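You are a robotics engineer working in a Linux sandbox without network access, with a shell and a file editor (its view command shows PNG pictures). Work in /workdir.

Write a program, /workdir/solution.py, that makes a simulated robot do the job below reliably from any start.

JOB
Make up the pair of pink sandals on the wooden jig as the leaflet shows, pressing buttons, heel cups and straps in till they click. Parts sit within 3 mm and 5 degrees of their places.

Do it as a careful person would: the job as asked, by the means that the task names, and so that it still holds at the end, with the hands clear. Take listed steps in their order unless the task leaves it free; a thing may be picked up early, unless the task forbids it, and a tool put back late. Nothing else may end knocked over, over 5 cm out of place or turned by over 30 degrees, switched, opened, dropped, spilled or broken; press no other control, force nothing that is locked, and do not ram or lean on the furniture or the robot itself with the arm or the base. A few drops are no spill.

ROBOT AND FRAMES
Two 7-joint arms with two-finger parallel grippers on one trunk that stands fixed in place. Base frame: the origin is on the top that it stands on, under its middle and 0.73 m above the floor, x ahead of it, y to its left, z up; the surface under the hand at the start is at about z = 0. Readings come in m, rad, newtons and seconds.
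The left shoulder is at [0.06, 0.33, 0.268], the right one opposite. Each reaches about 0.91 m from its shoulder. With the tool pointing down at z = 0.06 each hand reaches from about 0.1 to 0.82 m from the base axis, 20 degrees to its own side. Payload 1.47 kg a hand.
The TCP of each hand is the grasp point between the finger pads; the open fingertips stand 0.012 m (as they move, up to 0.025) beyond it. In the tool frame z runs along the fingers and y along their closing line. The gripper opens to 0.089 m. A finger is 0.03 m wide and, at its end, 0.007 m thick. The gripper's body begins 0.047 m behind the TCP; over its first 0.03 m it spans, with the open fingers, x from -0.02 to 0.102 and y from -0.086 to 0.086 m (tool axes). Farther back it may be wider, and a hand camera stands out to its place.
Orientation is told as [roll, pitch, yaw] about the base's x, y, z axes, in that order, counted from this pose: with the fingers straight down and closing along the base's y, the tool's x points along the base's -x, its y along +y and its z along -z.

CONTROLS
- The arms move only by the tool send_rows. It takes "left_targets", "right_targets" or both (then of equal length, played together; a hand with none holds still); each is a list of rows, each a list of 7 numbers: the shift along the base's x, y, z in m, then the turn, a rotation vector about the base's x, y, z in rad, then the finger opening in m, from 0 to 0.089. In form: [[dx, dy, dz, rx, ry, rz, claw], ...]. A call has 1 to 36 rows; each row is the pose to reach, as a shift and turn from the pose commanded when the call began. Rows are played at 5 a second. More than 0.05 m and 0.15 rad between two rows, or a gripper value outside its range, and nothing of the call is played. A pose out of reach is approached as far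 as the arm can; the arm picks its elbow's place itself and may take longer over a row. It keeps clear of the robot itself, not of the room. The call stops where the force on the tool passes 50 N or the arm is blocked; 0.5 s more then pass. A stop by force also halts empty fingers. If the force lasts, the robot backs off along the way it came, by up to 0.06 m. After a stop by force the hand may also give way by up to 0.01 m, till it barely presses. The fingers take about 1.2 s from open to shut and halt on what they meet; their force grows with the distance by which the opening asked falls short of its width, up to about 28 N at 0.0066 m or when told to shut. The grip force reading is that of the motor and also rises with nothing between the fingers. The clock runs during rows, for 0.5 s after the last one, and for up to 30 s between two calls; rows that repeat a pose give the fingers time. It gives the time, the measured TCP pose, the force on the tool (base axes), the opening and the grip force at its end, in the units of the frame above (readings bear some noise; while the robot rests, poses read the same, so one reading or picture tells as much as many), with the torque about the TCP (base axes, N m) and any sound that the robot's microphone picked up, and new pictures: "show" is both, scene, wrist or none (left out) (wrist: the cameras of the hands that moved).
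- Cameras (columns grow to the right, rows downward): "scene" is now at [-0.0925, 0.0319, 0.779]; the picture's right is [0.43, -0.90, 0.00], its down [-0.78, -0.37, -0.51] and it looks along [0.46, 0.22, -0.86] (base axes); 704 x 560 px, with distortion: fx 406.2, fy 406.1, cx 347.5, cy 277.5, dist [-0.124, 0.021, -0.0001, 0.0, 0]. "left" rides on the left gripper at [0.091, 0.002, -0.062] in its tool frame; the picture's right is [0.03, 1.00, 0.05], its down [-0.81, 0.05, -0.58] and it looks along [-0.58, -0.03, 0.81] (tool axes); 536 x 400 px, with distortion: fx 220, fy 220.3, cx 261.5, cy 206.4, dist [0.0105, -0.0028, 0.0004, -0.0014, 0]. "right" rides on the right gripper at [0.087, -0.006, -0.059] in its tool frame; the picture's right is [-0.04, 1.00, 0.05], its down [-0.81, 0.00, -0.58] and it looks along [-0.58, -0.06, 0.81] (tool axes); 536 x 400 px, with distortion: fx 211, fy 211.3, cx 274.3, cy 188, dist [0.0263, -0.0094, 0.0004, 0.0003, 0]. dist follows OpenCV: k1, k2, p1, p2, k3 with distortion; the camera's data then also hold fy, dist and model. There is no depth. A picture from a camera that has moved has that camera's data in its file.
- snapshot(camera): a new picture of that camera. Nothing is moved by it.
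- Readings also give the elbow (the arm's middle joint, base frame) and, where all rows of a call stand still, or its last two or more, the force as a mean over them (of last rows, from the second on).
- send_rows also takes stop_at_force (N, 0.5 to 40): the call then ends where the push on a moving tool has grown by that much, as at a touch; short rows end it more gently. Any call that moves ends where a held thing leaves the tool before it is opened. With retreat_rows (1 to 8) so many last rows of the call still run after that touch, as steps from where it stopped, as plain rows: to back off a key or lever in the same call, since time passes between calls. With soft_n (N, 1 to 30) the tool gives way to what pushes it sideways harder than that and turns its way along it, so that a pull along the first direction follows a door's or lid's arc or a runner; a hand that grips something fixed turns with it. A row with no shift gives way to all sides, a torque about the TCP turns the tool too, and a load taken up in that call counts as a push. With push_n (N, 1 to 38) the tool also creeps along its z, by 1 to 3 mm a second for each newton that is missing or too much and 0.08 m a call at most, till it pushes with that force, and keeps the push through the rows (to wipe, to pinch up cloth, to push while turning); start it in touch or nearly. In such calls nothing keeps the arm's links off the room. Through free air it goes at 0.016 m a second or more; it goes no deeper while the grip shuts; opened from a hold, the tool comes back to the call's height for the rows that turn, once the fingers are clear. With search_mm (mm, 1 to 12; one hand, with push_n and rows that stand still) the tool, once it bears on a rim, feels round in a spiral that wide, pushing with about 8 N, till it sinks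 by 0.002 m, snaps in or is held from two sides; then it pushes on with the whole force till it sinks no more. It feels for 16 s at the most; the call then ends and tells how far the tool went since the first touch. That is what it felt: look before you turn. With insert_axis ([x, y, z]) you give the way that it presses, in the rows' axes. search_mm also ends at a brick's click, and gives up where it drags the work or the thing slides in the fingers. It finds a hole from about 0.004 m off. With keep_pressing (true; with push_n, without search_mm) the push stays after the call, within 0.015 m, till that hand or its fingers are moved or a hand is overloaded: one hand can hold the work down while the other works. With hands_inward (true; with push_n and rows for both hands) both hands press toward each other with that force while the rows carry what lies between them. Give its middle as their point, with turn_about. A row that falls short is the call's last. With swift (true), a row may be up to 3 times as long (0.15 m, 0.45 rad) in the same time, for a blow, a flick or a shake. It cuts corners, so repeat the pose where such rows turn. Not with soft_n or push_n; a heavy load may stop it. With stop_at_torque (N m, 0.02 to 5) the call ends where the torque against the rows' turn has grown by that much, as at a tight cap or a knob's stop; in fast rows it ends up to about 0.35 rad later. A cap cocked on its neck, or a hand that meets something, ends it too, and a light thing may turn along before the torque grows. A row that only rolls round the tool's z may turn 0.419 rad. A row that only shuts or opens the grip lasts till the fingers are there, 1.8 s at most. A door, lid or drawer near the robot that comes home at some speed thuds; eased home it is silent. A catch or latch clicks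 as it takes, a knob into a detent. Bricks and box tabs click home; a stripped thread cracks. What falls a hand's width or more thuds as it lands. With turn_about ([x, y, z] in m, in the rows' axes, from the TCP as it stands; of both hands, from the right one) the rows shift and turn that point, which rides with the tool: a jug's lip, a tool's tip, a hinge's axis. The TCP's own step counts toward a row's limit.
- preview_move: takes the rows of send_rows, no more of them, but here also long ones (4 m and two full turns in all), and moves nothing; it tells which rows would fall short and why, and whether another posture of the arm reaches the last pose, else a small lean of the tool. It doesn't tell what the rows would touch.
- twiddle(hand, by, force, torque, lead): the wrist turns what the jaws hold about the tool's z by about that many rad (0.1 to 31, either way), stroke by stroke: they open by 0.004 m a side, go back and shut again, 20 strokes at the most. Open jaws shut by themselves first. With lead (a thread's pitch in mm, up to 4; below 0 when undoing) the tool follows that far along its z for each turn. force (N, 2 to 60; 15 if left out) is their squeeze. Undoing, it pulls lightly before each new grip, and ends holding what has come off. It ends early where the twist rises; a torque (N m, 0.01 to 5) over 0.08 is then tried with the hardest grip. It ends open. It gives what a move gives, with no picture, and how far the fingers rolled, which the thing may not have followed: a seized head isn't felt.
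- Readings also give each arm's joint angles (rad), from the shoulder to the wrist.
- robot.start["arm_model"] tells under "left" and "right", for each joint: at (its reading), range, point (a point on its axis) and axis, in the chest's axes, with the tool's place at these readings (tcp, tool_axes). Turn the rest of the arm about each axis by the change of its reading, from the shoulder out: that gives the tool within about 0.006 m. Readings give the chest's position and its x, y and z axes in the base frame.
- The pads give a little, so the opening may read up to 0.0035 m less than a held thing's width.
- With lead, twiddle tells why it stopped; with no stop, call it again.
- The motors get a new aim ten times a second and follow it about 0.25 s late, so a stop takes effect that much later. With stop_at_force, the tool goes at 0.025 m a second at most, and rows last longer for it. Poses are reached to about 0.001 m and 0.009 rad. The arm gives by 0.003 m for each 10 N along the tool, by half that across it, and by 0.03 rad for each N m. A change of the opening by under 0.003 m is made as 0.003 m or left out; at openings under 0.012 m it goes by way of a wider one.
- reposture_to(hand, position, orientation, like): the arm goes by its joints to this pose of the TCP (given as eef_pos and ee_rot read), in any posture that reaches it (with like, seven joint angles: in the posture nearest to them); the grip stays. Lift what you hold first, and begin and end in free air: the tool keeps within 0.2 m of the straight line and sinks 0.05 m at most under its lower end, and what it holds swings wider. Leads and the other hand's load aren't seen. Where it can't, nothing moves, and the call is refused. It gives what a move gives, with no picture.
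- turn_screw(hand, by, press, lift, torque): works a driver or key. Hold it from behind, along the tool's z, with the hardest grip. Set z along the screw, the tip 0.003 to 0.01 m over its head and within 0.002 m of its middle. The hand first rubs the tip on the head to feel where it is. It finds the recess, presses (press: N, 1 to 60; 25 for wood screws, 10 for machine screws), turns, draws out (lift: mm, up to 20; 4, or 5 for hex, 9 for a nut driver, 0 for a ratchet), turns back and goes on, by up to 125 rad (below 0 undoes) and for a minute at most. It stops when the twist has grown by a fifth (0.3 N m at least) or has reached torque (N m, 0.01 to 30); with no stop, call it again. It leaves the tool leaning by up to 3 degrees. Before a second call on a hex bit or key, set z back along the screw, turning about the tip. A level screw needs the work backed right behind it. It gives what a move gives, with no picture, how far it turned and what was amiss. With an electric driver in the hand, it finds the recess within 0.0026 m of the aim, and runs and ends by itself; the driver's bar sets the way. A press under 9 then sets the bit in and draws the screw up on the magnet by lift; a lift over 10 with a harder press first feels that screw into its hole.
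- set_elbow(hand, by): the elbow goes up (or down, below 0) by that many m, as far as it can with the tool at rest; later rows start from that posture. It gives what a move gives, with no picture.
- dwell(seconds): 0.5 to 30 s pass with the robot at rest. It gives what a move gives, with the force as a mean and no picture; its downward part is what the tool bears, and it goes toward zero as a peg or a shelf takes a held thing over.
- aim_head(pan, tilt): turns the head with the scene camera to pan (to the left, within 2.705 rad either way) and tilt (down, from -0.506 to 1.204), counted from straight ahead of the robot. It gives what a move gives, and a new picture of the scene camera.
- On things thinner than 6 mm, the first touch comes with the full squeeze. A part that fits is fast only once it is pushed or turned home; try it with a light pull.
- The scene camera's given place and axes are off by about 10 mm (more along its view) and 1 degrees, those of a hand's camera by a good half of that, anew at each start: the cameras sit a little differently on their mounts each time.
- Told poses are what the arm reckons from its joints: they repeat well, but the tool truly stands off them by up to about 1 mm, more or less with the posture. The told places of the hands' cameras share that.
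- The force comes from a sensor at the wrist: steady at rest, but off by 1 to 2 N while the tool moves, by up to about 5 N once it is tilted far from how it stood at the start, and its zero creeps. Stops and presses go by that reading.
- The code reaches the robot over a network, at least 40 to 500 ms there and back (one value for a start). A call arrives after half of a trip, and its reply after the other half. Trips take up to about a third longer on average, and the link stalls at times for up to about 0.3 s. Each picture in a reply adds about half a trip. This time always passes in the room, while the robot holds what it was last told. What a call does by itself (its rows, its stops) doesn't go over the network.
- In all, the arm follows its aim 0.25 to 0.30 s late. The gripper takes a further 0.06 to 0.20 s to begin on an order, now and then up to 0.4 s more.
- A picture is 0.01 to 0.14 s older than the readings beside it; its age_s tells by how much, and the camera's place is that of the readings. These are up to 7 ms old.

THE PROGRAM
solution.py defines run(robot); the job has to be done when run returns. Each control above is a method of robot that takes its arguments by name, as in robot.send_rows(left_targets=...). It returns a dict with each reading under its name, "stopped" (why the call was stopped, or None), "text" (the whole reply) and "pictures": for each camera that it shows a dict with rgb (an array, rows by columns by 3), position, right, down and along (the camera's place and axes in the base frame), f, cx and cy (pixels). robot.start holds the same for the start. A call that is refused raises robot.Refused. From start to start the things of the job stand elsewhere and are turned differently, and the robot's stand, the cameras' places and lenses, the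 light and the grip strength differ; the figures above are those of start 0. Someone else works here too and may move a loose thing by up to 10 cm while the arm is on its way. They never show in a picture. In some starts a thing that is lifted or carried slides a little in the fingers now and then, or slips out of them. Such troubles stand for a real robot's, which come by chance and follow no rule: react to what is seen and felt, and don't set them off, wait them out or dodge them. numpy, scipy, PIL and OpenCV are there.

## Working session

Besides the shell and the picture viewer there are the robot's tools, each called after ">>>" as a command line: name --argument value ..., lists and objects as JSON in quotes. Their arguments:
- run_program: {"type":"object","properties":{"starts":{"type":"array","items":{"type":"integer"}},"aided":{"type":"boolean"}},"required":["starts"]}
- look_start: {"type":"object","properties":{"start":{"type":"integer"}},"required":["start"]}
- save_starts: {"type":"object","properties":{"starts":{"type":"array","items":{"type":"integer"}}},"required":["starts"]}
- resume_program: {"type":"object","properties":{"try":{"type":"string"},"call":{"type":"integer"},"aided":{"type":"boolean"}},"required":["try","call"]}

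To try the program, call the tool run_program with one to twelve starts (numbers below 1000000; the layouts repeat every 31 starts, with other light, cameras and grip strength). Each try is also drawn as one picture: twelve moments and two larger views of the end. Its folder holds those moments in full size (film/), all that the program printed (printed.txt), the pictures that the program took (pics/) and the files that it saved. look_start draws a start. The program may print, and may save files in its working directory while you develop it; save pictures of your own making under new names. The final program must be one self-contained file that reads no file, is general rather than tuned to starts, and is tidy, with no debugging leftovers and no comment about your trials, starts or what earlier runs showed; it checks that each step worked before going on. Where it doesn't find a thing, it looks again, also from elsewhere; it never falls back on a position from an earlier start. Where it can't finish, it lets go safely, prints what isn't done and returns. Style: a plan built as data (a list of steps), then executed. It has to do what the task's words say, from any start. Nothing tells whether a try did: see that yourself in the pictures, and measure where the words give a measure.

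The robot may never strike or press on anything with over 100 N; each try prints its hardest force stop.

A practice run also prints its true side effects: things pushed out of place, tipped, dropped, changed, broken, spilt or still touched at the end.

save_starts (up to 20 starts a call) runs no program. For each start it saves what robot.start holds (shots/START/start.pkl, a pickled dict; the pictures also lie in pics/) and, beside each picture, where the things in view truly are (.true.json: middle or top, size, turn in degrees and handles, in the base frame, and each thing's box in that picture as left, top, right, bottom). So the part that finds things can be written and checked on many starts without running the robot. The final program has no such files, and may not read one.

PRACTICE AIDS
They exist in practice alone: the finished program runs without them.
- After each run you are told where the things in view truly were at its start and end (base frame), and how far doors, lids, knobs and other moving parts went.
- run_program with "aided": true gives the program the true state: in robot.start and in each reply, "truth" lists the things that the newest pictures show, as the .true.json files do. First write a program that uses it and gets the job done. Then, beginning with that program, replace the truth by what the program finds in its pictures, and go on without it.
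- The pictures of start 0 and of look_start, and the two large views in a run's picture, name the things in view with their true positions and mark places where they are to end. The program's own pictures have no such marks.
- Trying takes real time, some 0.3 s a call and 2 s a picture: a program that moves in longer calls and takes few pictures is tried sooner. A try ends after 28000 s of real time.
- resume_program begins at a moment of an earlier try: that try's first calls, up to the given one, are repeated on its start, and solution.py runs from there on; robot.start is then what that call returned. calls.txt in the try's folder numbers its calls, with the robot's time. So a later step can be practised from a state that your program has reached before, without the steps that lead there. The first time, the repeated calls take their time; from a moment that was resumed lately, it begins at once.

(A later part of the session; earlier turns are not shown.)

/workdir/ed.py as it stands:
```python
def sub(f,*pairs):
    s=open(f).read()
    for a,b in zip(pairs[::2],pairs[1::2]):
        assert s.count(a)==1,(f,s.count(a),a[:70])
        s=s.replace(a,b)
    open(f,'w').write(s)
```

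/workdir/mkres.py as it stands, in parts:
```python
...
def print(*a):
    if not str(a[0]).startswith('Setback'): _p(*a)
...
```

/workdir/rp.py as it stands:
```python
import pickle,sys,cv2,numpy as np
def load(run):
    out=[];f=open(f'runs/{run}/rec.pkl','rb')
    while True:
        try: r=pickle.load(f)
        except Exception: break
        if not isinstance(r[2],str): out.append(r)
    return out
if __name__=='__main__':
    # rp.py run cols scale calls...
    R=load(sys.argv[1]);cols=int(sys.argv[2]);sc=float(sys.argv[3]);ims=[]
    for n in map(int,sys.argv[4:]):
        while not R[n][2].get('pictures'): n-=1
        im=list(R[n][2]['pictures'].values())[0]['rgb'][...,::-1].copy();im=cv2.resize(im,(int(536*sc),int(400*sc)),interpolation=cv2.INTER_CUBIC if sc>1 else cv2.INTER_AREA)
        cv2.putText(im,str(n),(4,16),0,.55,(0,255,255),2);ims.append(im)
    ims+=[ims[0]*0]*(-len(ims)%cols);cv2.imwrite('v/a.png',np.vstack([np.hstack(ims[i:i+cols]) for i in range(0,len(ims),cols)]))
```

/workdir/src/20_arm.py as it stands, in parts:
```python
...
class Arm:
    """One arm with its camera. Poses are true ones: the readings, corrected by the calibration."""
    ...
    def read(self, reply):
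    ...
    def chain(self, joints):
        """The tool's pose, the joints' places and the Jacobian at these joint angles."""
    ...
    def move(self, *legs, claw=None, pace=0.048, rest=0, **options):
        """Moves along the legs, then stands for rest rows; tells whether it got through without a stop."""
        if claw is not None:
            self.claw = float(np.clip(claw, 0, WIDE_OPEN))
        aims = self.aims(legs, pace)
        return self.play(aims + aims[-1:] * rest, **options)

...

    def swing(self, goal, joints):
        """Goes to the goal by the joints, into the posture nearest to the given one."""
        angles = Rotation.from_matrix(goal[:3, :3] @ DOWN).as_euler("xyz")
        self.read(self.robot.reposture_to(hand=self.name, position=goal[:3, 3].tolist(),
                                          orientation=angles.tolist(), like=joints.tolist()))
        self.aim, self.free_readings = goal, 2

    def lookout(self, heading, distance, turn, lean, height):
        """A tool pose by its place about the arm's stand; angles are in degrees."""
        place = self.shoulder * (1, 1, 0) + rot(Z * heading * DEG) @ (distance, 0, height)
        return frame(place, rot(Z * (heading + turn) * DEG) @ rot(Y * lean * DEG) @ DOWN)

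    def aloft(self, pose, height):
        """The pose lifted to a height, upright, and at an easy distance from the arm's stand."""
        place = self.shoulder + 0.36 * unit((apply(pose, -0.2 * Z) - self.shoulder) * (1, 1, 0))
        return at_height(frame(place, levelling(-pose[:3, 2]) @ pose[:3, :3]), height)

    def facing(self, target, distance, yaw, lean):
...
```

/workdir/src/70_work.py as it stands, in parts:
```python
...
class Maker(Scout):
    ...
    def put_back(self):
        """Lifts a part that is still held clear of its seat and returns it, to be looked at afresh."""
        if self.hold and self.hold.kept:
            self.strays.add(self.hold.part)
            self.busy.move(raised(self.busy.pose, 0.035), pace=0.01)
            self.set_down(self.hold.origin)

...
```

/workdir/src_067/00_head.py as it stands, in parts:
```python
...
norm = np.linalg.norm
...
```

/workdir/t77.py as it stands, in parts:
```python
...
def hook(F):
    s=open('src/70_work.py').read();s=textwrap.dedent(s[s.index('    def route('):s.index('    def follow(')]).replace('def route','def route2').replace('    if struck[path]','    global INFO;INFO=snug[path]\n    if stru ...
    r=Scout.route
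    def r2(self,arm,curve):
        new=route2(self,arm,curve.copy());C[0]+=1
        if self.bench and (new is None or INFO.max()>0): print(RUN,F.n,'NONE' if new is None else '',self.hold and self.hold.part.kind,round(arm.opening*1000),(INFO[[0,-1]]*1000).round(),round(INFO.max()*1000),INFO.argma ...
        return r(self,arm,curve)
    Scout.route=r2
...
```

```bash
cd /workdir; cat lg.py; cat c.py; cat mkres.py; python lg.py 070_start212 90 135; sed -n 95,125p runs/070_start212/calls.txt | cut -c1-260
```

```text
import sys,re
# lg.py run [from to] [-a]: compact log; default only problems
a=[x for x in sys.argv[1:] if x!='-a'];full='-a' in sys.argv or len(a)>1;lo,hi=(int(a[1]),int(a[2])) if len(a)>2 else (0,1e9)
seen={};step='';n=0
for l in open(f'runs/{a[0]}/log.txt'):
    m=re.match(r'\[(\d+) t\d+\] (.*)',l)
    if not m: print(l.rstrip()[:160]);continue
    k,s=int(m[1]),re.sub(' +',' ',m[2]).replace('[ ','[').replace(' ]',']').replace('np.float64','')
    s=re.sub(r'stopped in row \d+ \(\w+ hand\): ','',s);s=re.sub(r'; the commanded pose.*','',s);s=re.sub(r'row (\d+)(, \d+)*, (\d+) \(row \d+:',r'\1-\3 (',s)
    s=re.sub(r'( \| )?hardest press of base, trunk or arm so far: \d+ N','',s)
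    if s.strip()=='>' or not lo<=k<=hi or 'as much as was asked' in s: continue
    if not full:
        if s.startswith('====='): step=s[6:].replace('the ','').replace(' sandal','');continue
        if not s.startswith(('PRINT','real','stock','!','REF')): continue
        s=s.replace('PRINT ','').replace('Setback: ','')+(' <'+step+'>' if step else '');step=''
    key=re.sub(r'[-\d. ]+','',s)
    if s.startswith('>') or not full:
        seen[key]=seen.get(key,0)+1
        if seen[key]>3: continue
    print(k,s[:170]);n+=1
    if n>70: print('...');break
import sys, rp, numpy as np
np.set_printoptions(suppress=True,precision=3,linewidth=200)
R=rp.load(sys.argv[1]); h=sys.argv[2]
for n in map(int,sys.argv[3:]):
    name,kw,r=R[n]
    print(n,name,{k:(np.array(v)[-1],len(v)) if 'targets' in k else v for k,v in kw.items()})
    if 't' in r: print('  ',r['t'],r[h+'_eef_pos'],r[h+'_ee_rot'],r[h+'_joint angles'],r[h+'_ft_force'],r['stopped'])
    else: print('  ',r['text'][:300])
# mkres.py RUN FROM NSTEPS : dev/state.py restores the Maker as at the first place/press from call FROM on
exec(open('dev/again.py').read())
import base64,lzma
_p=print
def print(*a):
    if not str(a[0]).startswith('Setback'): _p(*a)
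RUN=sys.argv[1]
def hook(F):
    Arm.__getstate__=lambda s:{k:v for k,v in s.__dict__.items() if k!='robot'}
    Part.__getstate__=lambda s:{k:v for k,v in s.__dict__.items() if k!='shape'}
    def wrap(f):
        def g(self,seat):
            if F.n>=int(sys.argv[2]):
                b=self.bench;done=len(PLAN)-len(open_steps(b));del b.places;b.hazards=b.hazards.round(2).astype('f4');b.heights=b.heights.round(3).astype('f4')
                d=base64.b64encode(lzma.compress(pickle.dumps({k:v for k,v in self.__dict__.items() if k!='robot'}))).decode()
                open('dev/state.py','w').write(f'''STATE={d!r}
import base64,lzma,io
PLAN=PLAN[:{done}+{sys.argv[3]}]
class U(pickle.Unpickler):
    def find_class(s,m,n): return globals()[n] if m=='__main__' else super().find_class(m,n)
def _init(s,robot):
    s.__dict__.update(U(io.BytesIO(lzma.decompress(base64.b64decode(STATE)))).load());s.robot=robot;b=s.bench;s.strays=set(s.strays)
    for a in s.arms: a.robot=robot
    for p in b.parts+b.racks+[b.jig]+list(s.strays): p.shape=SHAPES[p.kind,p.side]
    b.places=b.grid.places(np.stack(np.indices(b.grid.size),-1));Rec.n={F.n}
Maker.__init__=_init
''');print('resume at',F.n,len(d),describe(open_steps(b)[0]));raise Done
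            return f(self,seat)
        return g
    Maker.place=wrap(Maker.place);Maker.press=wrap(Maker.press)
again(RUN,hook)
91 route 0.184 None 0.005
95 route 0.142 None 0.014
98 stock -0.003 179.759 Counter() [('buckle strap', (0.58)), ('flower strap', (0.58))]
98 ===== place the outsole of the left sandal
98 transfer outsole left True 1.236 [0.25 0.65 0.02] [0.32 0.54 0.01] 0.056 0.033 0.026
100 route 0.187 None 0.01
102 confirm outsole 0.816 254 [0.38 -0.08 -0.03 -0.09 0.07 -1.32] vs truth [0.72 -0.73 -0.49] 0
106 down [0.09 0.05 0.57 0.66 -0.8 2.29] [-0.7 0.5 0.2]
108 grip 56.29 47.5 [-0.9 1.7 2.8]
111 held outsole 0.835 0.836 [-0.69 1.1 0.25 2.53 -1.62 -7.42]
112 route 0.096 outsole 0.014
114 held outsole 0.841 0.835 [-0.75 1.09 0.32 2.58 -2.21 -7.02]
115  > left hand would fall short: row 4 (row 4: joint 1, 7 at its end (1 is at the shoulder); short by 0.02 m and 0.0 rad; another posture of the arm reaches the last pose)
116  > left hand would fall short: row 4 (row 4: joint 1, 7 at its end (1 is at the shoulder); short by 0.02 m and 0.0 rad; another posture of the arm reaches the last pose)
117 route 0.34 outsole 0.015
118 REFUSED reposture_to it found no way there; nothing moved
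118 PRINT Setback: it found no way there; nothing moved
118 elf.read(self.robot.reposture_to(hand=self.name, position=goal[:3, 3].tolist(),
              ~~~~~~~~~~~~~~~~~~~~~~~^^^^^^^^^^^^^^^^^^^^^^^^^^^^^^^^^^^^^^^^^^^^^^^
                                      orientation=angles.tolist(), like=joints.tolist()))
                                      ^^^^^^^^^^^^^^^^^^^^^^^^^^^^^^^^^^^^^^^^^^^^^^^^^^
  File "solution.py", line 2103, in call
    try: r = getattr(s.r, name)(**kw)
             ~~~~~~~~~~~~~~~~~~^^^^^^
           ~~~~~~~~~~~~^^
Refused: it found no way there; nothing moved

120  > left hand out of reach, approached as far as the arm can: row 1
121 route 0.375 outsole 0.023
123 held outsole 0.807 0.818 [-0.7 1.1 0.23 3.24 -1.25 -7.97]
125 set -2.0 [0.44 -0.61 -0.38 -2.95 -1.84 -0.03] [-0.6 0.2 0.5]
129 confirm outsole 0.832 267 [-0.45 -0.55 -0.1 -0.11 0.1 -3.72] vs truth [0.27 -0.27 -0.59] 0
130 route 0.138 None 0.015
134  > left hand out of reach, approached as far as the arm can: row 1
135 route 0.139 None 0.06
              ~~~~~~~~~~~~~~~~~~~~~~~^^^^^^^^^^^^^^^^^^^^^^^^^^^^^^^^^^^^^^^^^^^^^^^
                                      orientation=angles.tolist(), like=joints.tolist()))
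                                      ^^^^^^^^^^^^^^^^^^^^^^^^^^^^^^^^^^^^^^^^^^^^^^^^^^
  File "solution.py", line 2103, in call
    try: r = getattr(s.r, name)(**kw)
             ~~~~~~~~~~~~~~~~~~^^^^^^
           ~~~~~~~~~~~~^^
Refused: it found no way there; nothing moved

              ~~~~~~~~~~~~~~~~~~~~~~~^^^^^^^^^^^^^^^^^^^^^^^^^^^^^^^^^^^^^^^^^^^^^^^
                                      orientation=angles.tolist(), like=joints.tolist()))
                                      ^^^^^^^^^^^^^^^^^^^^^^^^^^^^^^^^^^^^^^^^^^^^^^^^^^
  File "solution.py", line 2103, in call
    try: r = getattr(s.r, name)(**kw)
             ~~~~~~~~~~~~~~~~~~^^^^^^
           ~~~~~~~~~~~~^^
Refused: it found no way there; nothing moved

              ~~~~~~~~~~~~~~~~~~~~~~~^^^^^^^^^^^^^^^^^^^^^^^^^^^^^^^^^^^^^^^^^^^^^^^
                                      orientation=angles.tolist(), like=joints.tolist()))
                                      ^^^^^^^^^^^^^^^^^^^^^^^^^^^^^^^^^^^^^^^^^^^^^^^^^^
  File "solution.py", line 2103, in call
    try: r = getattr(s.r, name)(**kw)
             ~~~~~~~~~~~~~~~~~~^^^^^^
           ~~~~~~~~~~~~^^
Refused: it found no way there; nothing moved

              ~~~~~~~~~~~~~~~~~~~~~~~^^^^^^^^^^^^^^^^^^^^^^^^^^^^^^^^^^^^^^^^^^^^^^^
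                                      orientation=angles.tolist(), like=joints.tolist()))
                                      ^^^^^^^^^^^^^^^^^^^^^^^^^^^^^^^^^^^^^^^^^^^^^^^^^^
  File "solution.py", line 2103, in call
    try: r = getattr(s.r, name)(**kw)
             ~~~~~~~~~~~~~~~~~~^^^^^^
           ~~~~~~~~~~~~^^
Refused: it found no way there; nothing moved

              ~~~~~~~~~~~~~~~~~~~~~~~^^^^^^^^^^^^^^^^^^^^^^^^^^^^^^^^^^^^^^^^^^^^^^^
                                      orientation=angles.tolist(), like=joints.tolist()))
                                      ^^^^^^^^^^^^^^^^^^^^^^^^^^^^^^^^^^^^^^^^^^^^^^^^^^
  File "solution.py", line 2103, in call
    try: r = getattr(s.r, name)(**kw)
             ~~~~~~~~~~~~~~~~~~^^^^^^
           ~~~~~~~~~~~~^^
Refused: it found no way there; nothing moved

              ~~~~~~~~~~~~~~~~~~~~~~~^^^^^^^^^^^^^^^^^^^^^^^^^^^^^^^^^^^^^^^^^^^^^^^
                                      orientation=angles.tolist(), like=joints.tolist()))
                                      ^^^^^^^^^^^^^^^^^^^^^^^^^^^^^^^^^^^^^^^^^^^^^^^^^^
  File "solution.py", line 2103, in call
    try: r = getattr(s.r, name)(**kw)
             ~~~~~~~~~~~~~~~~~~^^^^^^
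           ~~~~~~~~~~~~^^
Refused: it found no way there; nothing moved

              ~~~~~~~~~~~~~~~~~~~~~~~^^^^^^^^^^^^^^^^^^^^^^^^^^^^^^^^^^^^^^^^^^^^^^^
                                      orientation=angles.tolist(), like=joints.tolist()))
                                      ^^^^^^^^^^^^^^^^^^^^^^^^^^^^^^^^^^^^^^^^^^^^^^^^^^
  File "solution.py", line 2103, in call
    try: r = getattr(s.r, name)(**kw)
             ~~~~~~~~~~~~~~~~~~^^^^^^
           ~~~~~~~~~~~~^^
Refused: it found no way there; nothing moved

              ~~~~~~~~~~~~~~~~~~~~~~~^^^^^^^^^^^^^^^^^^^^^^^^^^^^^^^^^^^^^^^^^^^^^^^
                                      orientation=angles.tolist(), like=joints.tolist()))
                                      ^^^^^^^^^^^^^^^^^^^^^^^^^^^^^^^^^^^^^^^^^^^^^^^^^^
  File "solution.py", line 2103, in call
    try: r = getattr(s.r, name)(**kw)
             ~~~~~~~~~~~~~~~~~~^^^^^^
           ~~~~~~~~~~~~^^
Refused: it found no way there; nothing moved

              ~~~~~~~~~~~~~~~~~~~~~~~^^^^^^^^^^^^^^^^^^^^^^^^^^^^^^^^^^^^^^^^^^^^^^^
                                      orientation=angles.tolist(), like=joints.tolist()))
                                      ^^^^^^^^^^^^^^^^^^^^^^^^^^^^^^^^^^^^^^^^^^^^^^^^^^
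  File "solution.py", line 2103, in call
    try: r = getattr(s.r, name)(**kw)
             ~~~~~~~~~~~~~~~~~~^^^^^^
           ~~~~~~~~~~~~^^
Refused: it found no way there; nothing moved

              ~~~~~~~~~~~~~~~~~~~~~~~^^^^^^^^^^^^^^^^^^^^^^^^^^^^^^^^^^^^^^^^^^^^^^^
                                      orientation=angles.tolist(), like=joints.tolist()))
                                      ^^^^^^^^^^^^^^^^^^^^^^^^^^^^^^^^^^^^^^^^^^^^^^^^^^
  File "solution.py", line 2103, in call
    try: r = getattr(s.r, name)(**kw)
             ~~~~~~~~~~~~~~~~~~^^^^^^
           ~~~~~~~~~~~~^^
Refused: it found no way there; nothing moved

              ~~~~~~~~~~~~~~~~~~~~~~~^^^^^^^^^^^^^^^^^^^^^^^^^^^^^^^^^^^^^^^^^^^^^^^
                                      orientation=angles.tolist(), like=joints.tolist()))
                                      ^^^^^^^^^^^^^^^^^^^^^^^^^^^^^^^^^^^^^^^^^^^^^^^^^^
  File "solution.py", line 2103, in call
    try: r = getattr(s.r, name)(**kw)
             ~~~~~~~~~~~~~~~~~~^^^^^^
           ~~~~~~~~~~~~^^
Refused: it found no way there; nothing moved

95 132.9 s preview_move
96 136.2 s send_rows
97 137.2 s send_rows
98 137.5 s snapshot
99 163.1 s send_rows
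100 163.4 s preview_move
101 170.7 s send_rows
102 170.9 s snapshot
103 172.4 s send_rows
104 172.7 s preview_move
105 174.2 s send_rows
106 176.1 s send_rows
107 177.6 s send_rows
108 178.6 s send_rows
109 179.9 s send_rows
110 181.1 s send_rows
111 181.4 s snapshot
112 182.0 s preview_move
113 183.6 s send_rows
114 183.9 s snapshot
115 184.4 s preview_move
116 184.7 s preview_move
117 185.0 s preview_move
118 187.6 s send_rows
119 189.6 s send_rows
120 190.8 s set_elbow
121 191.1 s preview_move
122 194.3 s send_rows
123 194.6 s snapshot
124 196.0 s send_rows
125 198.4 s send_rows
```

```bash
cd /workdir && python - <<'E'
from ed import sub
sub('lg.py',"if not m: print(l.rstrip()[:160]);continue","if not m:\n        if l.strip() and not l.startswith((' ','Refused')): print(l.rstrip()[:160])\n        continue")
E
python c.py 070_start212 left 96 100 109 112 114 115 116 117 118 119 121; cat dev/rec.py; cat dev/again.py
```

```text
96 send_rows {'left_targets': (array([ 0.017, -0.007, -0.001,  0.1  ,  0.371, -1.554,  0.089]), 12)}
   136.2 [0.574, 0.1823, 0.1423] [0.002, -0.145, 2.094] [-2.206, -0.485, 2.416, 1.772, 0.237, 1.114, -0.911] [-1.2, -0.1, 0.5] None
100 preview_move {'left_targets': (array([-0.353,  0.471, -0.062,  0.356, -0.157,  4.362,  0.086]), 32)}
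   every row is in reach
109 send_rows {'left_targets': (array([-0.   ,  0.001,  0.013,  0.001, -0.001,  0.002,  0.045]), 3)}
   179.9 [0.2208, 0.6531, 0.0336] [0.0, 0.002, 0.197] [-2.522, 0.323, 1.325, 2.609, -0.641, 0.543, 2.697] [-0.5, 0.3, -0.9] None
112 preview_move {'left_targets': (array([ 0.069, -0.034,  0.04 ,  0.003,  0.001, -0.048,  0.045]), 3)}
   every row is in reach
114 snapshot {'camera': 'left'}
   taken
115 preview_move {'left_targets': (array([ 0.017, -0.159, -0.   , -0.001,  0.   , -0.   ,  0.045]), 4)}
   left hand would fall short: row 4 (row 4: joint 1, 7 at its end (1 is at the shoulder); short by 0.02 m and 0.0 rad; another posture of the arm reaches the last pose)
116 preview_move {'left_targets': (array([ 0.017, -0.159, -0.   , -0.001,  0.   , -0.   ,  0.045]), 4)}
   left hand would fall short: row 4 (row 4: joint 1, 7 at its end (1 is at the shoulder); short by 0.02 m and 0.0 rad; another posture of the arm reaches the last pose)
117 preview_move {'left_targets': (array([-0.006, -0.008,  0.244, -0.003, -0.001,  0.   ,  0.045]), 6)}
   every row is in reach
118 send_rows {'left_targets': (array([-0.006, -0.008,  0.244, -0.003, -0.001,  0.   ,  0.045]), 9)}
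   187.6 [0.2851, 0.6104, 0.3408] [0.004, -0.002, 0.148] [-2.922, 0.663, 2.354, 2.087, -0.454, 1.557, 2.847] [-0.6, 0.2, -0.3] None
119 send_rows {'left_targets': (array([ 0.   , -0.001,  0.036,  0.004, -0.001,  0.   ,  0.045]), 4)}
   189.6 [0.2853, 0.6101, 0.3758] [0.005, 0.0, 0.148] [-2.899, 0.637, 2.374, 1.976, -0.433, 1.646, 2.836] [-0.8, 0.4, -0.6] None
121 preview_move {'left_targets': (array([-0.065,  0.042, -0.319, -0.003,  0.002,  0.042,  0.045]), 8)}
   every row is in reach
import pickle, time, traceback
np.set_printoptions(suppress=True, precision=2, linewidth=200)
LOG = open('log.txt', 'w')
def log(*a):
    print(f'[{Rec.n} t{Rec.t:.0f}]', *a, file=LOG, flush=True)
class Rec:
    n = 0; t = 0
    def __init__(s, r):
        s.r = r; s.start = r.start; s.Refused = r.Refused; s.f = open('rec.pkl', 'wb'); pickle.dump(('start', {}, dict(r.start)), s.f); Rec.truth = r.start.get('truth'); Rec.last = r.start
    def __getattr__(s, name):
        def call(**kw):
            try: r = getattr(s.r, name)(**kw)
            except s.r.Refused as e:
                pickle.dump((name, kw, str(e)), s.f); log('REFUSED', name, str(e)); raise
            Rec.n += 1; Rec.t = r.get('t', Rec.t); pickle.dump((name, kw, dict(r)), s.f); s.f.flush()
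            if r.get('pictures'): Rec.truth = r.get('truth')
            if 't' in r:
                Rec.last = r
                extra = [l for l in r['text'].split('\n') if not l.startswith(('t:', 'left_', 'right_', 'chest', 'head', 'stops so', 'left joints', 'right joints'))]
                if extra: log('  >', ' | '.join(extra)[:260])
            elif name == 'preview_move' and 'short' in r['text']: log('  >', r['text'][:200])
            return r
        return call
import pickle,os,sys,time,numpy as np
from rp import load
np.set_printoptions(suppress=True,precision=2,linewidth=200)
class Done(BaseException): pass
class Fake:
    class Refused(Exception): pass
    def __init__(s,run,upto=1e9): s.R=load(run);s.start=s.R[0][2];s.i=0;s.n=0;s.upto=upto;s.truth=None
    def __getattr__(s,name):
        def call(**kw):
            s.i+=1
            if s.i>=len(s.R) or s.n>=s.upto: raise Done
            nm,_,r=s.R[s.i]
            if nm!=name: print('DIVERGED at',s.n,nm,name);raise Done
            if isinstance(r,str): raise s.Refused(r)
            s.n+=1
            if r.get('pictures'): s.truth=r.get('truth')
            return r
        return call
def again(run,hook=None,upto=1e9,src=None):
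    """replays; returns (globals, maker, fake)"""
    s=open(src or f'runs/{run}/solution.py').read().split('\n\nimport pickle, time, traceback')[0]
    g=sys.modules['__main__'].__dict__;keep=g.get('note');exec(s,g);g['note']=keep or (lambda *a,**k:None);F=Fake(run,upto);M=[]
    init=g['Maker'].__init__
    def i2(self,r): init(self,r);M.append(self)
    g['Maker'].__init__=i2
    if hook: hook(F)
    try: g['run'](F)
    except Done: pass
    return M[0],F
```

```bash
cd /workdir && cat > t90.py <<'E'
import glob,os,sys,pickle,numpy as np
from rp import load
np.set_printoptions(suppress=True,precision=2,linewidth=200)
out=[]
for d in sorted(glob.glob('runs/0[567][024]_start*')):
    if not os.path.exists(d+'/rec.pkl'): continue
    R=load(d[5:]);last=R[0][2]
    for name,kw,r in R[1:]:
        if name=='reposture_to':
            h=kw['hand'];out.append((d[5:],h,np.array(last[h+'_joint angles']),np.array(kw['like']),None if isinstance(r,str) else np.array(r[h+'_joint angles']),None if isinstance(r,str) else r['t']-last['t']))
        if not isinstance(r,str) and 't' in r and 'left_joint angles' in r: last=r
    st={k:v for k,v in R[0][2].items()}
    del R
pickle.dump((st,out),open('/tmp/swings.pkl','wb'));print(len(out))
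E
time OMP_NUM_THREADS=1 python t90.py; df -h /workdir | tail -1
```

```text
23
/dev/vda        252G   29G   53G  35% /
real	0m7.218s
user	0m3.101s
sys	0m2.299s
```

```bash
cd /workdir && sed -i "s#runs/0\[567\]\[024\]_start\*#runs/0[2-7][0-9]_start*#" t90.py && OMP_NUM_THREADS=1 python t90.py; cat > t91.py <<'E'
import pickle,numpy as np,types
exec(open('src/00_head.py').read());exec(open('src/10_mesh.py').read());exec(open('src/11_shapes.py').read());exec(open('src/20_arm.py').read());exec(open('src/25_view.py').read())
np.set_printoptions(suppress=True,precision=2,linewidth=200)
st,out=pickle.load(open('/tmp/swings.pkl','rb'))
A={h:Arm(types.SimpleNamespace(start=st),h) for h in('left','right')}
def chk(a,q0,q1):
    P=np.array([a.chain(q)[0][:3,3] for q in np.linspace(q0,q1,30)]);d=P[-1]-P[0]
    t=((P-P[0])@d/max(d@d,1e-9)).clip(0,1);off=norm(P-P[0]-t[:,None]*d,axis=1).max()
    return off,min(P[0,2],P[-1,2])-P[:,2].min()
if __name__=='__main__':
    print(A['left'].limits)
    seen=set()
    for run,h,q0,like,q1,t in out:
        o=chk(A[h],q0,like)
        if (q1 is None or o[0]>.15 or o[1]>.04 or abs(q1-like).max()>.1) and (run,q1 is None) not in seen:
            seen.add((run,q1 is None));print(run,h,q0,like,None if q1 is None else round(abs(q1-like).max(),2),t and round(t,1),np.array(o))
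E
OMP_NUM_THREADS=1 python t91.py
```

```text
31
[[-2.98 -1.95 -2.98  0.02 -2.98 -1.59 -2.98]
 [ 2.98  1.99  2.98  3.09  2.98  3.04  2.98]]
035_start141 left [ 2.55  0.57 -2.46  2.11  0.35  1.49 -1.9 ] [ 0.5  -0.4  -0.    2.11 -0.    1.43 -2.66] 0.01 3.7 [0.15 0.15]
052_start161 left [-2.5  -0.86  0.88  2.07  0.63  1.69  2.96] [ 0.48  0.98 -2.25  2.04  0.72  1.78  2.84] 0.02 4.3 [0.17 0.16]
052_start162 left [ 2.04  0.48 -2.64  2.11  0.23  1.46  2.42] [ 0.97 -0.89 -0.89  2.06 -0.65  1.71 -2.98] 0.09 6.7 [0.15 0.15]
054_start172 left [ 2.28  0.56 -2.49  2.11  0.34  1.49 -1.89] [ 0.91 -0.4  -0.    2.11 -0.    1.43  2.48] 0.04 5.8 [0.16 0.15]
055_start180 left [ 1.75  0.47 -2.67  2.11  0.21  1.45  2.06] [ 0.84 -0.4   0.    2.11 -0.    1.43 -2.42] 0.0 5.9 [0.19 0.15]
066_start203 left [-2.16  0.17  1.46  2.19 -2.54 -1.65  0.75] [-0.74 -0.4   0.01  2.11  0.    1.43 -2.3 ] 0.05 7.4 [0.26 0.03]
```

```bash
cd /workdir && head -20 rp.py; cat > t92.py <<'E'
from t91 import *
f=open('runs/070_start212/rec.pkl','rb');n=0;cases=[]
while True:
    try: name,kw,r=pickle.load(f)
    except EOFError: break
    if name=='reposture_to':
        q0=np.array(last[kw['hand']+'_joint angles']);print(q0,np.array(kw['like']),np.array(kw['position']),isinstance(r,str),np.array(chk(A[kw['hand']],q0,np.array(kw['like']))));cases.append((q0,kw))
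    if not isinstance(r,str) and 'left_joint angles' in r: last=r
pickle.dump(cases,open('/tmp/c212.pkl','wb'))
E
OMP_NUM_THREADS=1 python t92.py; grep -l "REFUSED reposture" runs/*/log.txt
```

```text
import pickle,sys,cv2,numpy as np
def load(run):
    out=[];f=open(f'runs/{run}/rec.pkl','rb')
    while True:
        try: r=pickle.load(f)
        except Exception: break
        if not isinstance(r[2],str): out.append(r)
    return out
if __name__=='__main__':
    # rp.py run cols scale calls...
    R=load(sys.argv[1]);cols=int(sys.argv[2]);sc=float(sys.argv[3]);ims=[]
    for n in map(int,sys.argv[4:]):
        while not R[n][2].get('pictures'): n-=1
        im=list(R[n][2]['pictures'].values())[0]['rgb'][...,::-1].copy();im=cv2.resize(im,(int(536*sc),int(400*sc)),interpolation=cv2.INTER_CUBIC if sc>1 else cv2.INTER_AREA)
        cv2.putText(im,str(n),(4,16),0,.55,(0,255,255),2);ims.append(im)
    ims+=[ims[0]*0]*(-len(ims)%cols);cv2.imwrite('v/a.png',np.vstack([np.hstack(ims[i:i+cols]) for i in range(0,len(ims),cols)]))
[-2.92  0.66  2.35  2.09 -0.45  1.56  2.85] [-0.48 -0.4  -0.    2.11 -0.    1.43  2.81] [0.38 0.5  0.34] True [0.16 0.16]
[-2.91  0.67  2.35  2.09 -0.46  1.56  2.85] [-0.48 -0.4  -0.    2.11 -0.    1.43  2.81] [0.38 0.5  0.34] True [0.16 0.16]
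[-2.93  0.65  2.36  2.09 -0.44  1.55  2.84] [-0.48 -0.4  -0.    2.11 -0.    1.43  2.81] [0.38 0.5  0.34] True [0.16 0.16]
[-2.92  0.66  2.35  2.08 -0.45  1.56  2.84] [-0.48 -0.4  -0.    2.11 -0.    1.43  2.81] [0.38 0.5  0.34] True [0.16 0.16]
[-2.94  0.65  2.37  2.09 -0.44  1.55  2.83] [-0.48 -0.4  -0.    2.11 -0.    1.43  2.81] [0.38 0.5  0.34] True [0.16 0.16]
[-2.9   0.67  2.34  2.09 -0.46  1.56  2.85] [-0.48 -0.4  -0.    2.11 -0.    1.43  2.81] [0.38 0.5  0.34] True [0.16 0.16]
[-2.92  0.66  2.35  2.08 -0.45  1.56  2.85] [-0.48 -0.4  -0.    2.11 -0.    1.43  2.81] [0.38 0.5  0.34] True [0.16 0.16]
[-2.93  0.66  2.35  2.08 -0.45  1.56  2.84] [-0.48 -0.4  -0.    2.11 -0.    1.43  2.81] [0.38 0.5  0.34] True [0.16 0.16]
[-2.94  0.65  2.36  2.09 -0.44  1.55  2.83] [-0.48 -0.4  -0.    2.11 -0.    1.43  2.81] [0.38 0.5  0.34] True [0.16 0.16]
[-2.94  0.65  2.36  2.09 -0.44  1.55  2.84] [-0.48 -0.4   0.    2.11  0.    1.43  2.81] [0.38 0.5  0.34] True [0.16 0.16]
[-2.94  0.65  2.36  2.09 -0.44  1.55  2.83] [-0.48 -0.4   0.    2.11  0.    1.43  2.8 ] [0.38 0.5  0.34] True [0.16 0.16]
[-2.9   0.67  2.34  2.08 -0.46  1.56  2.85] [-0.48 -0.4  -0.    2.11 -0.    1.43  2.81] [0.38 0.5  0.34] True [0.16 0.16]
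runs/036_start111/log.txt
runs/054_start167/log.txt
runs/070_start212/log.txt
runs/070_start229/log.txt
```

```bash
cd /workdir && cat > t92.py <<'E'
from t91 import *
cases=[]
for run in ('036_start111','054_start167','070_start212','070_start229'):
  f=open(f'runs/{run}/rec.pkl','rb');n=0;k=0
  while True:
    try: name,kw,r=pickle.load(f)
    except EOFError: break
    n+=not isinstance(r,str)
    if name=='reposture_to' and isinstance(r,str):
        k+=1
        q0=np.array(last[kw['hand']+'_joint angles'])
        if not any(abs(q0-c[0]).max()<.2 for c in cases): print(run,n,kw['hand'],q0,np.array(kw['like']),np.array(kw['position']),r[:30],np.array(chk(A[kw['hand']],q0,np.array(kw['like']))));cases.append((q0,kw))
    if not isinstance(r,str) and 'left_joint angles' in r: last=r
  print(run,k)
pickle.dump(cases,open('/tmp/c212.pkl','wb'))
E
OMP_NUM_THREADS=1 python t92.py; python lg.py 070_start229; python lg.py 070_start221
```

```text
036_start111 362 left [-0.21 -0.59  0.71  2.1   0.37  1.51 -2.66] [ 2.54 -0.4  -0.01  2.11 -0.    1.43  2.6 ] [-0.24  0.12  0.34] it found no way there; nothing [0.13 0.  ]
036_start111 1
054_start167 665 left [-2.37  0.59  2.43  2.1  -0.38  1.51  2.86] [ 1.19 -0.4  -0.    2.11 -0.    1.43 -2.48] [ 0.19 -0.    0.34] it found no way there; nothing [0.17 0.16]
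054_start167 3
070_start212 119 left [-2.92  0.66  2.35  2.09 -0.45  1.56  2.85] [-0.48 -0.4  -0.    2.11 -0.    1.43  2.81] [0.38 0.5  0.34] it found no way there; nothing [0.16 0.16]
070_start212 12
070_start229 676 left [-2.59  0.5   2.57  2.1  -0.27  1.47  2.75] [ 1.17 -0.4  -0.    2.11 -0.    1.43 -2.49] [ 0.2  -0.    0.34] it found no way there; nothing [0.17 0.15]
070_start229 5
57 stock -0.009 169.594 Counter() [] <place outsole of left>
103 stock -0.009 169.764 Counter() []
222 the midsole wasn't where it was expected <place midsole of right>
675 REFUSED reposture_to it found no way there; nothing moved <place buckle strap of left>
675 it found no way there; nothing moved
716 REFUSED reposture_to it found no way there; nothing moved <place buckle strap of left>
716 it found no way there; nothing moved
757 REFUSED reposture_to it found no way there; nothing moved <place buckle strap of left>
757 it found no way there; nothing moved
928 stock -0.009 169.764 Counter() [] <place buckle strap of left>
963 stock -0.009 169.764 Counter() []
1282 Both sandals are made up. <press flower strap of right>
1282 real 2008.658765554428 cpu 200.015303697
56 stock -0.007 174.098 Counter() [] <place outsole of left>
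105 stock -0.007 174.148 Counter() []
206 ! slid midsole 0.457 0.688 [-2.44 0.47 3.17 -4.77 69.04 -12.46] <place midsole of left>
218 the midsole has left the fingers
274 the held thing left the tool <place footbed of left>
301 the held thing left the tool <place footbed of left>
329 ! slid footbed 0.12 0.841 [1.16 0.35 7.59 21.23 -131.28 3.9] <place footbed of left>
367 ! miss footbed (0, 0)
377 ! slid footbed 0.31 0.828 [0.35 0.73 -6.21 5.74 2.78 -1.72]
377 ! miss footbed (-1, 0)
382 ! miss footbed (1, 0)
406 ! slid footbed 0.145 0.789 [-0.03 0.14 -2.2 -2.12 100.57 -5.58]
411 the footbed didn't go onto its seat
550 ! miss button (0, 0) <place button of left>
929 the flower strap has left the fingers <place flower strap of left>
1049 ! miss flower strap (0, 0) <place flower strap of right>
1054 ! miss flower strap (-1, 0)
1078 Both sandals are made up. <press flower strap of right>
1078 real 1692.5684201717377 cpu 136.039369537
```

```bash
cd /workdir && cat > t93.py <<'E'
from t91 import *
import json,glob
cases=[(q0,np.array(kw['like']),kw['hand']) for q0,kw in pickle.load(open('/tmp/c212.pkl','rb'))]+[(q0,like,h) for run,h,q0,like,q1,t in out if chk(A[h],q0,like)[1]>.04 or chk(A[h],q0,like)[0]>.2]
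for j4 in (1.7,1.5,1.3):
  print(j4)
  for q0,q1,h in cases:
    a=A[h];up=lambda q:np.r_[q[0],0,q[2],j4,0,np.pi-j4,q[6]]
    m=up((q0+q1)/2)
    print(np.r_[chk(a,q0,m),chk(a,m,q1)],a.chain(m)[0][:3,3],'|',np.r_[chk(a,q0,up(q0)),chk(a,up(q0),up(q1)),chk(a,up(q1),q1)])
d=[]
for s in range(31):
    t=json.load(open(glob.glob(f'shots/{s}/pics/*scene.true.json')[0]))
    t=t['things'] if isinstance(t,dict) and 'things' in t else t
    j=[x for x in (t if isinstance(t,list) else [dict(v,name=k) for k,v in t.items() if isinstance(v,dict)]) if 'jig' in str(x.get('name'))]
    if j: d.append(j[0])
print(len(d),d[0])
E
OMP_NUM_THREADS=1 python t93.py; grep -n "WALL\|wall\|SHELF\|shelf" src/*.py
```

```text
1.7
[0.04 0.   0.06 0.  ] [ 0.09 -0.15  0.35] | [0.01 0.   0.23 0.   0.01 0.  ]
[0.07 0.05 0.03 0.01] [0.45 0.05 0.35] | [0.01 0.   0.08 0.   0.01 0.  ]
[0.06 0.06 0.01 0.01] [0.47 0.57 0.35] | [0.01 0.   0.   0.   0.01 0.  ]
[0.06 0.04 0.03 0.01] [0.46 0.07 0.35] | [0.01 0.   0.08 0.   0.01 0.  ]
[0.06 0.05 0.01 0.01] [0.52 0.19 0.35] | [0.01 0.   0.01 0.   0.01 0.  ]
[0.11 0.   0.12 0.11] [0.   0.8  0.35] | [0.02 0.   0.   0.   0.03 0.  ]
[0.03 0.   0.09 0.08] [0.49 0.12 0.35] | [0.01 0.   0.09 0.   0.03 0.  ]
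[0.07 0.06 0.05 0.01] [0.54 0.35 0.35] | [0.01 0.   0.17 0.   0.01 0.  ]
[0.03 0.   0.08 0.07] [0.52 0.2  0.35] | [0.01 0.   0.08 0.   0.03 0.  ]
[0.05 0.04 0.02 0.01] [0.53 0.4  0.35] | [0.01 0.   0.02 0.   0.01 0.  ]
[0.01 0.01 0.08 0.07] [0.51 0.5  0.35] | [0.01 0.   0.   0.   0.03 0.  ]
[0.03 0.02 0.05 0.05] [0.52 0.45 0.35] | [0.01 0.   0.03 0.   0.02 0.  ]
[0.06 0.05 0.03 0.01] [0.51 0.17 0.35] | [0.01 0.   0.07 0.   0.01 0.  ]
[0.06 0.04 0.05 0.01] [0.54 0.35 0.35] | [0.01 0.   0.17 0.   0.01 0.  ]
[0.2  0.01 0.   0.  ] [0.42 0.64 0.35] | [0.2  0.01 0.   0.   0.01 0.  ]
1.5
[0.03 0.   0.06 0.  ] [ 0.08 -0.13  0.42] | [0.02 0.   0.22 0.   0.   0.  ]
[0.07 0.02 0.03 0.  ] [0.44 0.06 0.42] | [0.02 0.   0.07 0.   0.   0.  ]
[0.06 0.03 0.02 0.  ] [0.46 0.56 0.42] | [0.02 0.   0.   0.   0.   0.  ]
[0.06 0.01 0.03 0.  ] [0.45 0.08 0.42] | [0.01 0.   0.08 0.   0.   0.  ]
[0.05 0.02 0.02 0.  ] [0.5  0.19 0.42] | [0.02 0.   0.01 0.   0.   0.  ]
[0.11 0.   0.12 0.08] [0.   0.79 0.42] | [0.03 0.   0.   0.   0.03 0.  ]
[0.03 0.   0.07 0.05] [0.48 0.13 0.42] | [0.01 0.   0.09 0.   0.03 0.  ]
[0.07 0.03 0.05 0.  ] [0.52 0.35 0.42] | [0.02 0.   0.17 0.   0.   0.  ]
[0.03 0.   0.07 0.04] [0.51 0.2  0.42] | [0.   0.   0.08 0.   0.03 0.  ]
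[0.05 0.01 0.02 0.  ] [0.52 0.4  0.42] | [0.01 0.   0.02 0.   0.   0.  ]
[0.01 0.   0.08 0.04] [0.49 0.5  0.42] | [0.   0.   0.   0.   0.03 0.  ]
[0.03 0.   0.05 0.02] [0.51 0.45 0.42] | [0.01 0.   0.03 0.   0.03 0.  ]
[0.06 0.02 0.03 0.  ] [0.5  0.17 0.42] | [0.02 0.   0.07 0.   0.   0.  ]
[0.06 0.01 0.05 0.  ] [0.52 0.35 0.42] | [0.01 0.   0.17 0.   0.   0.  ]
[0.21 0.01 0.01 0.  ] [0.41 0.63 0.42] | [0.21 0.01 0.   0.   0.   0.  ]
1.3
[0.03 0.   0.06 0.  ] [ 0.08 -0.11  0.48] | [0.02 0.   0.21 0.   0.   0.  ]
[0.08 0.   0.04 0.  ] [0.42 0.07 0.48] | [0.03 0.   0.07 0.   0.   0.  ]
[0.06 0.01 0.02 0.  ] [0.44 0.55 0.48] | [0.03 0.   0.   0.   0.   0.  ]
[0.07 0.   0.04 0.  ] [0.43 0.09 0.48] | [0.02 0.   0.08 0.   0.   0.  ]
[0.05 0.   0.02 0.  ] [0.48 0.2  0.48] | [0.02 0.   0.01 0.   0.   0.  ]
[0.11 0.   0.11 0.06] [0.01 0.76 0.48] | [0.04 0.   0.   0.   0.04 0.  ]
[0.03 0.   0.06 0.03] [0.45 0.14 0.48] | [0.01 0.   0.08 0.   0.04 0.  ]
[0.07 0.01 0.05 0.  ] [0.5  0.35 0.48] | [0.03 0.   0.16 0.   0.   0.  ]
[0.03 0.   0.05 0.02] [0.48 0.21 0.48] | [0.   0.   0.08 0.   0.04 0.  ]
[0.05 0.   0.03 0.  ] [0.49 0.39 0.48] | [0.02 0.   0.02 0.   0.   0.  ]
[0.02 0.   0.08 0.02] [0.47 0.49 0.48] | [0.   0.   0.   0.   0.04 0.  ]
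[0.03 0.   0.04 0.01] [0.48 0.44 0.48] | [0.02 0.   0.03 0.   0.04 0.  ]
[0.06 0.   0.03 0.  ] [0.47 0.18 0.48] | [0.02 0.   0.07 0.   0.   0.  ]
[0.06 0.   0.05 0.  ] [0.5  0.35 0.48] | [0.02 0.   0.16 0.   0.   0.  ]
[0.24 0.01 0.01 0.  ] [0.39 0.62 0.48] | [0.24 0.01 0.   0.   0.   0.  ]
src/11_shapes.py:80:    wall = [[(*(point + normal * out), z)
src/11_shapes.py:83:    return Shape([("pink pink white white white pink", wall), tab(-CUP_RADIUS, 0, 3.2, 10),
src/30_fit.py:9:    walls = np.cross(a, b), np.cross(b, c), np.cross(c, a)
src/30_fit.py:10:    volume = (walls[0] * c).sum(1)
src/30_fit.py:14:    u, v, w = (rays @ wall[facing].T for wall in walls)
src/50_bench.py:6:WALL_GAP, CLUTTER_HEIGHT = 0.045, 0.06
src/50_bench.py:67:        """Charts the racks, other loose things, and the leaflets that lean in a row against the wall."""
src/50_bench.py:80:        self.heights = np.maximum.reduce([own, others, (x > depth + WALL_GAP) | (abs(y) > abs(y).max() - 0.01)])Traceback (most recent call last):
  File "/workdir/t93.py", line 16, in <module>
    print(len(d),d[0])
                 ~^^^
IndexError: list index out of range
```

```bash
cd /workdir && python - <<'E'
from ed import sub
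sub('src/20_arm.py','''    def swing(self, goal, joints):
        """Goes to the goal by the joints, into the posture nearest to the given one."""
''','''    def reposture(self, goal, joints):
        """Goes to the goal by the joints, into the posture nearest to the given one."""
''','''        self.aim, self.free_readings = goal, 2
''','''        self.aim, self.free_readings = goal, 2

    def swing(self, goal, joints):
        """Changes the posture; if need be by way of a plumb upper arm, about which the shoulder turns freely."""
        try:
            self.reposture(goal, joints)
        except self.robot.Refused:
            halfway = (self.joints + joints) / 2
            halfway[[1, 3, 4, 5]] = 0, 1.3, 0, np.pi - 1.3
            self.reposture(self.chain(halfway)[0], halfway)
            self.reposture(goal, joints)
''')
sub('src/70_work.py','''            self.strays.add(self.hold.part)
            self.busy.move(''','''            self.strays.add(self.hold.part)
            self.mishaps.append((self.busy, self.hold.origin @ self.hold.grip))
            self.busy.move(''')
E
python lg.py 070_start221 204 222 | cut -c1-200; grep -n "force" runs/070_start221/log.txt | grep -v "as much as" | cut -c1-250 | head; OMP_NUM_THREADS=1 python mkres.py 070_start212 98 2 && python build.py dev/rec.py dev/full.py dev/state.py
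```

```text
204 route 0.126 midsole 0.0
206 held midsole 0.457 0.688 [-2.86 0.35 0.03 -1.45 19.05 -10.19]
206 ! slid midsole 0.457 0.688 [-2.44 0.47 3.17 -4.77 69.04 -12.46]
208 route 0.116 midsole 0.011
210 held midsole 0.705 0.714 [0.42 -0.15 0.02 1.55 6.2 5.39]
210 confirm outsole 0.764 387 [0.25 -0.1 -0.27 0. -0.05 0.41] vs truth [-0.38 -0.26 -0.32] 0
212 held midsole 0.632 0.667 [0.44 0.13 0. -1.33 7.42 1.46]
217  > the force on the tool passed its limit at 50 N (the readings are from after the stop)
218 PRINT Setback: the midsole has left the fingers
222 route 0.122 None 0.009
93:[217 t359]   > stopped in row 13 (right hand): the force on the tool passed its limit at 50 N (the readings are from after the stop); the commanded pose is now the measured one
resume at 98 41852 place the outsole of the left sandal
2158 lines
names ok True
```

>>> resume_program --try "070_start212" --call 98 --aided true

```text
start 212: the program ran to its end; ended at 271 s after 111 calls; force stops 0; side effects: none; picture: runs/071_start212/film.png
truly, at the start (base frame, m): left black outsole middle [0.245, 0.654, 0.016], turned 8.0 degrees; left cork midsole middle [0.164, 0.738, 0.004], turned 9.0 degrees; left cream footbed middle [0.278, 0.061, 0.002], turned -139.0 degrees; right black outsole middle [0.286, 0.296, 0.016], turned 1.0 degrees; right cork midsole middle [0.299, 0.188, 0.004], turned 12.0 degrees; right cream footbed middle [0.202, 0.856, 0.002], turned -178.0 degrees; teal cushion button middle [0.006, 0.525, 0.002], turned 21.0 degrees; teal cushion button middle [0.15, 0.561, 0.002], turned -7.0 degrees; pink heel cup middle [0.064, 0.513, 0.019], turned 19.0 degrees; pink buckle strap middle [0.491, 0.824, 0.007], turned -32.0 degrees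; pink flower strap middle [0.376, 0.853, 0.023], turned 6.0 degrees; teal cushion button middle [0.076, 0.624, 0.002], turned -138.0 degrees; teal cushion button middle [0.151, 0.442, 0.002], turned 55.0 degrees; pink heel cup middle [0.429, 0.298, 0.023], turned 6.0 degrees; pink buckle strap middle [0.443, 0.214, 0.029], turned 6.0 degrees; pink flower strap middle [0.571, 0.21, 0.008], turned -48.0 degrees
truly, at the end (base frame, m): left black outsole middle [0.324, 0.539, 0.03], turned 6.0 degrees; left cork midsole middle [0.164, 0.738, 0.004], turned 9.0 degrees; left cream footbed middle [0.278, 0.061, 0.002], turned -139.0 degrees; right black outsole middle [0.336, 0.417, 0.03], turned 6.0 degrees; right cork midsole middle [0.299, 0.188, 0.004], turned 12.0 degrees; right cream footbed middle [0.202, 0.856, 0.002], turned -178.0 degrees; teal cushion button middle [0.006, 0.525, 0.002], turned 21.0 degrees; teal cushion button middle [0.15, 0.561, 0.002], turned -7.0 degrees; pink heel cup middle [0.064, 0.513, 0.019], turned 19.0 degrees; pink buckle strap middle [0.491, 0.824, 0.007], turned -32.0 degrees; pink flower strap middle [0.376, 0.853, 0.023], turned 6.0 degrees; teal cushion button middle [0.076, 0.624, 0.002], turned -138.0 degrees; teal cushion button middle [0.151, 0.442, 0.002], turned 55.0 degrees; pink heel cup middle [0.429, 0.298, 0.023], turned 6.0 degrees; pink buckle strap middle [0.443, 0.214, 0.029], turned 6.0 degrees; pink flower strap middle [0.571, 0.21, 0.008], turned -48.0 degrees
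Both sandals are made up.
```

```bash
cd /workdir && python c.py 070_start221 right 211 213 214 215 216 217 218 219 220; python lg.py 070_start221 212 218 -a; sed -n 88,97p runs/070_start221/log.txt | cut -c1-220; python rp.py 070_start221 3 0.7 206 210 212 218 224 228
```

```text
211 send_rows {'right_targets': (array([-0.016,  0.078, -0.027,  0.014, -0.071, -0.004,  0.047]), 8)}
   351.6 [0.3352, 0.1968, 0.0722] [-0.004, -0.079, 0.206] [0.663, 0.639, 0.529, 1.721, -0.494, 0.866, -1.925] [0.5, 0.5, -0.1] None
213 send_rows {'right_targets': (array([-0.   , -0.001, -0.002, -0.004, -0.001, -0.005,  0.047]), 1)}
   353.1 [0.3356, 0.1959, 0.0701] [-0.004, -0.079, 0.195] [0.663, 0.639, 0.525, 1.724, -0.494, 0.86, -1.916] [0.4, 0.3, -0.1] None
214 send_rows {'right_targets': (array([-0.   ,  0.   ,  0.   ,  0.   , -0.   , -0.   ,  0.047]), 1)}
   354.1 [0.3355, 0.196, 0.0703] [-0.004, -0.079, 0.195] [0.663, 0.639, 0.525, 1.724, -0.494, 0.86, -1.916] [0.3, 0.3, -0.1] None
215 send_rows {'right_targets': (array([-0.   , -0.   ,  0.   ,  0.   , -0.   ,  0.   ,  0.047]), 1)}
   355.1 [0.3344, 0.1954, 0.0703] [-0.004, -0.079, 0.195] [0.663, 0.637, 0.527, 1.728, -0.494, 0.859, -1.915] [0.4, 0.1, -0.1] None
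216 send_rows {'right_targets': (array([ 0.001,  0.   ,  0.   , -0.   ,  0.   ,  0.   ,  0.047]), 1)}
   356.1 [0.3352, 0.1967, 0.0702] [-0.004, -0.079, 0.195] [0.665, 0.642, 0.525, 1.721, -0.496, 0.862, -1.916] [0.4, 0.3, -0.2] None
217 send_rows {'right_targets': (array([ 0.   ,  0.   , -0.031,  0.   ,  0.   , -0.   ,  0.047]), 16), 'stop_at_force': 7}
   359.4 [0.336, 0.1973, 0.0492] [0.0, -0.078, 0.195] [0.674, 0.677, 0.508, 1.728, -0.52, 0.817, -1.899] [0.2, 1.1, -0.4] stopped in row 13 (right hand): the force on the tool passed its limit at 50 N (the readings are from after the stop); the commanded pose is now the measured one
218 snapshot {'camera': 'right'}
   taken
219 send_rows {'right_targets': (array([-0.   ,  0.   ,  0.   ,  0.001, -0.   ,  0.   ,  0.047]), 1)}
   361.3 [0.3386, 0.1955, 0.0537] [-0.005, -0.082, 0.197] [0.67, 0.67, 0.51, 1.724, -0.517, 0.831, -1.906] [2.1, -5.8, 5.6] None
220 send_rows {'right_targets': (array([0.   , 0.   , 0.   , 0.   , 0.   , 0.   , 0.065]), 1)}
   363.1 [0.3385, 0.1959, 0.0533] [-0.007, -0.082, 0.199] [0.672, 0.672, 0.51, 1.723, -0.518, 0.833, -1.906] [0.4, 0.3, 0.1] None
212 held midsole 0.632 0.667 [0.44 0.13 0. -1.33 7.42 1.46]
217  > the force on the tool passed its limit at 50 N (the readings are from after the stop)
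218 PRINT Setback: the midsole has left the fingers
[206 t344] ! slid midsole 0.457 0.688 [ -2.44   0.47   3.17  -4.77  69.04 -12.46]
[208 t346] route 0.116 midsole 0.011
[210 t349] held midsole 0.705 0.714 [ 0.42 -0.15  0.02  1.55  6.2   5.39]
[210 t349] confirm outsole 0.764 387 [ 0.25 -0.1  -0.27  0.   -0.05  0.41] vs truth [-0.38 -0.26 -0.32] 0
[212 t352] held midsole 0.632 0.667 [ 0.44  0.13  0.   -1.33  7.42  1.46]
[217 t359]   > stopped in row 13 (right hand): the force on the tool passed its limit at 50 N (the readings are from after the stop); the commanded pose is now the measured one
[218 t359] PRINT Setback: the midsole has left the fingers
[222 t365] route 0.122 None 0.009
[226 t368] route 0.122 None 0.007
[230 t372] route 0.121 None 0.003
```

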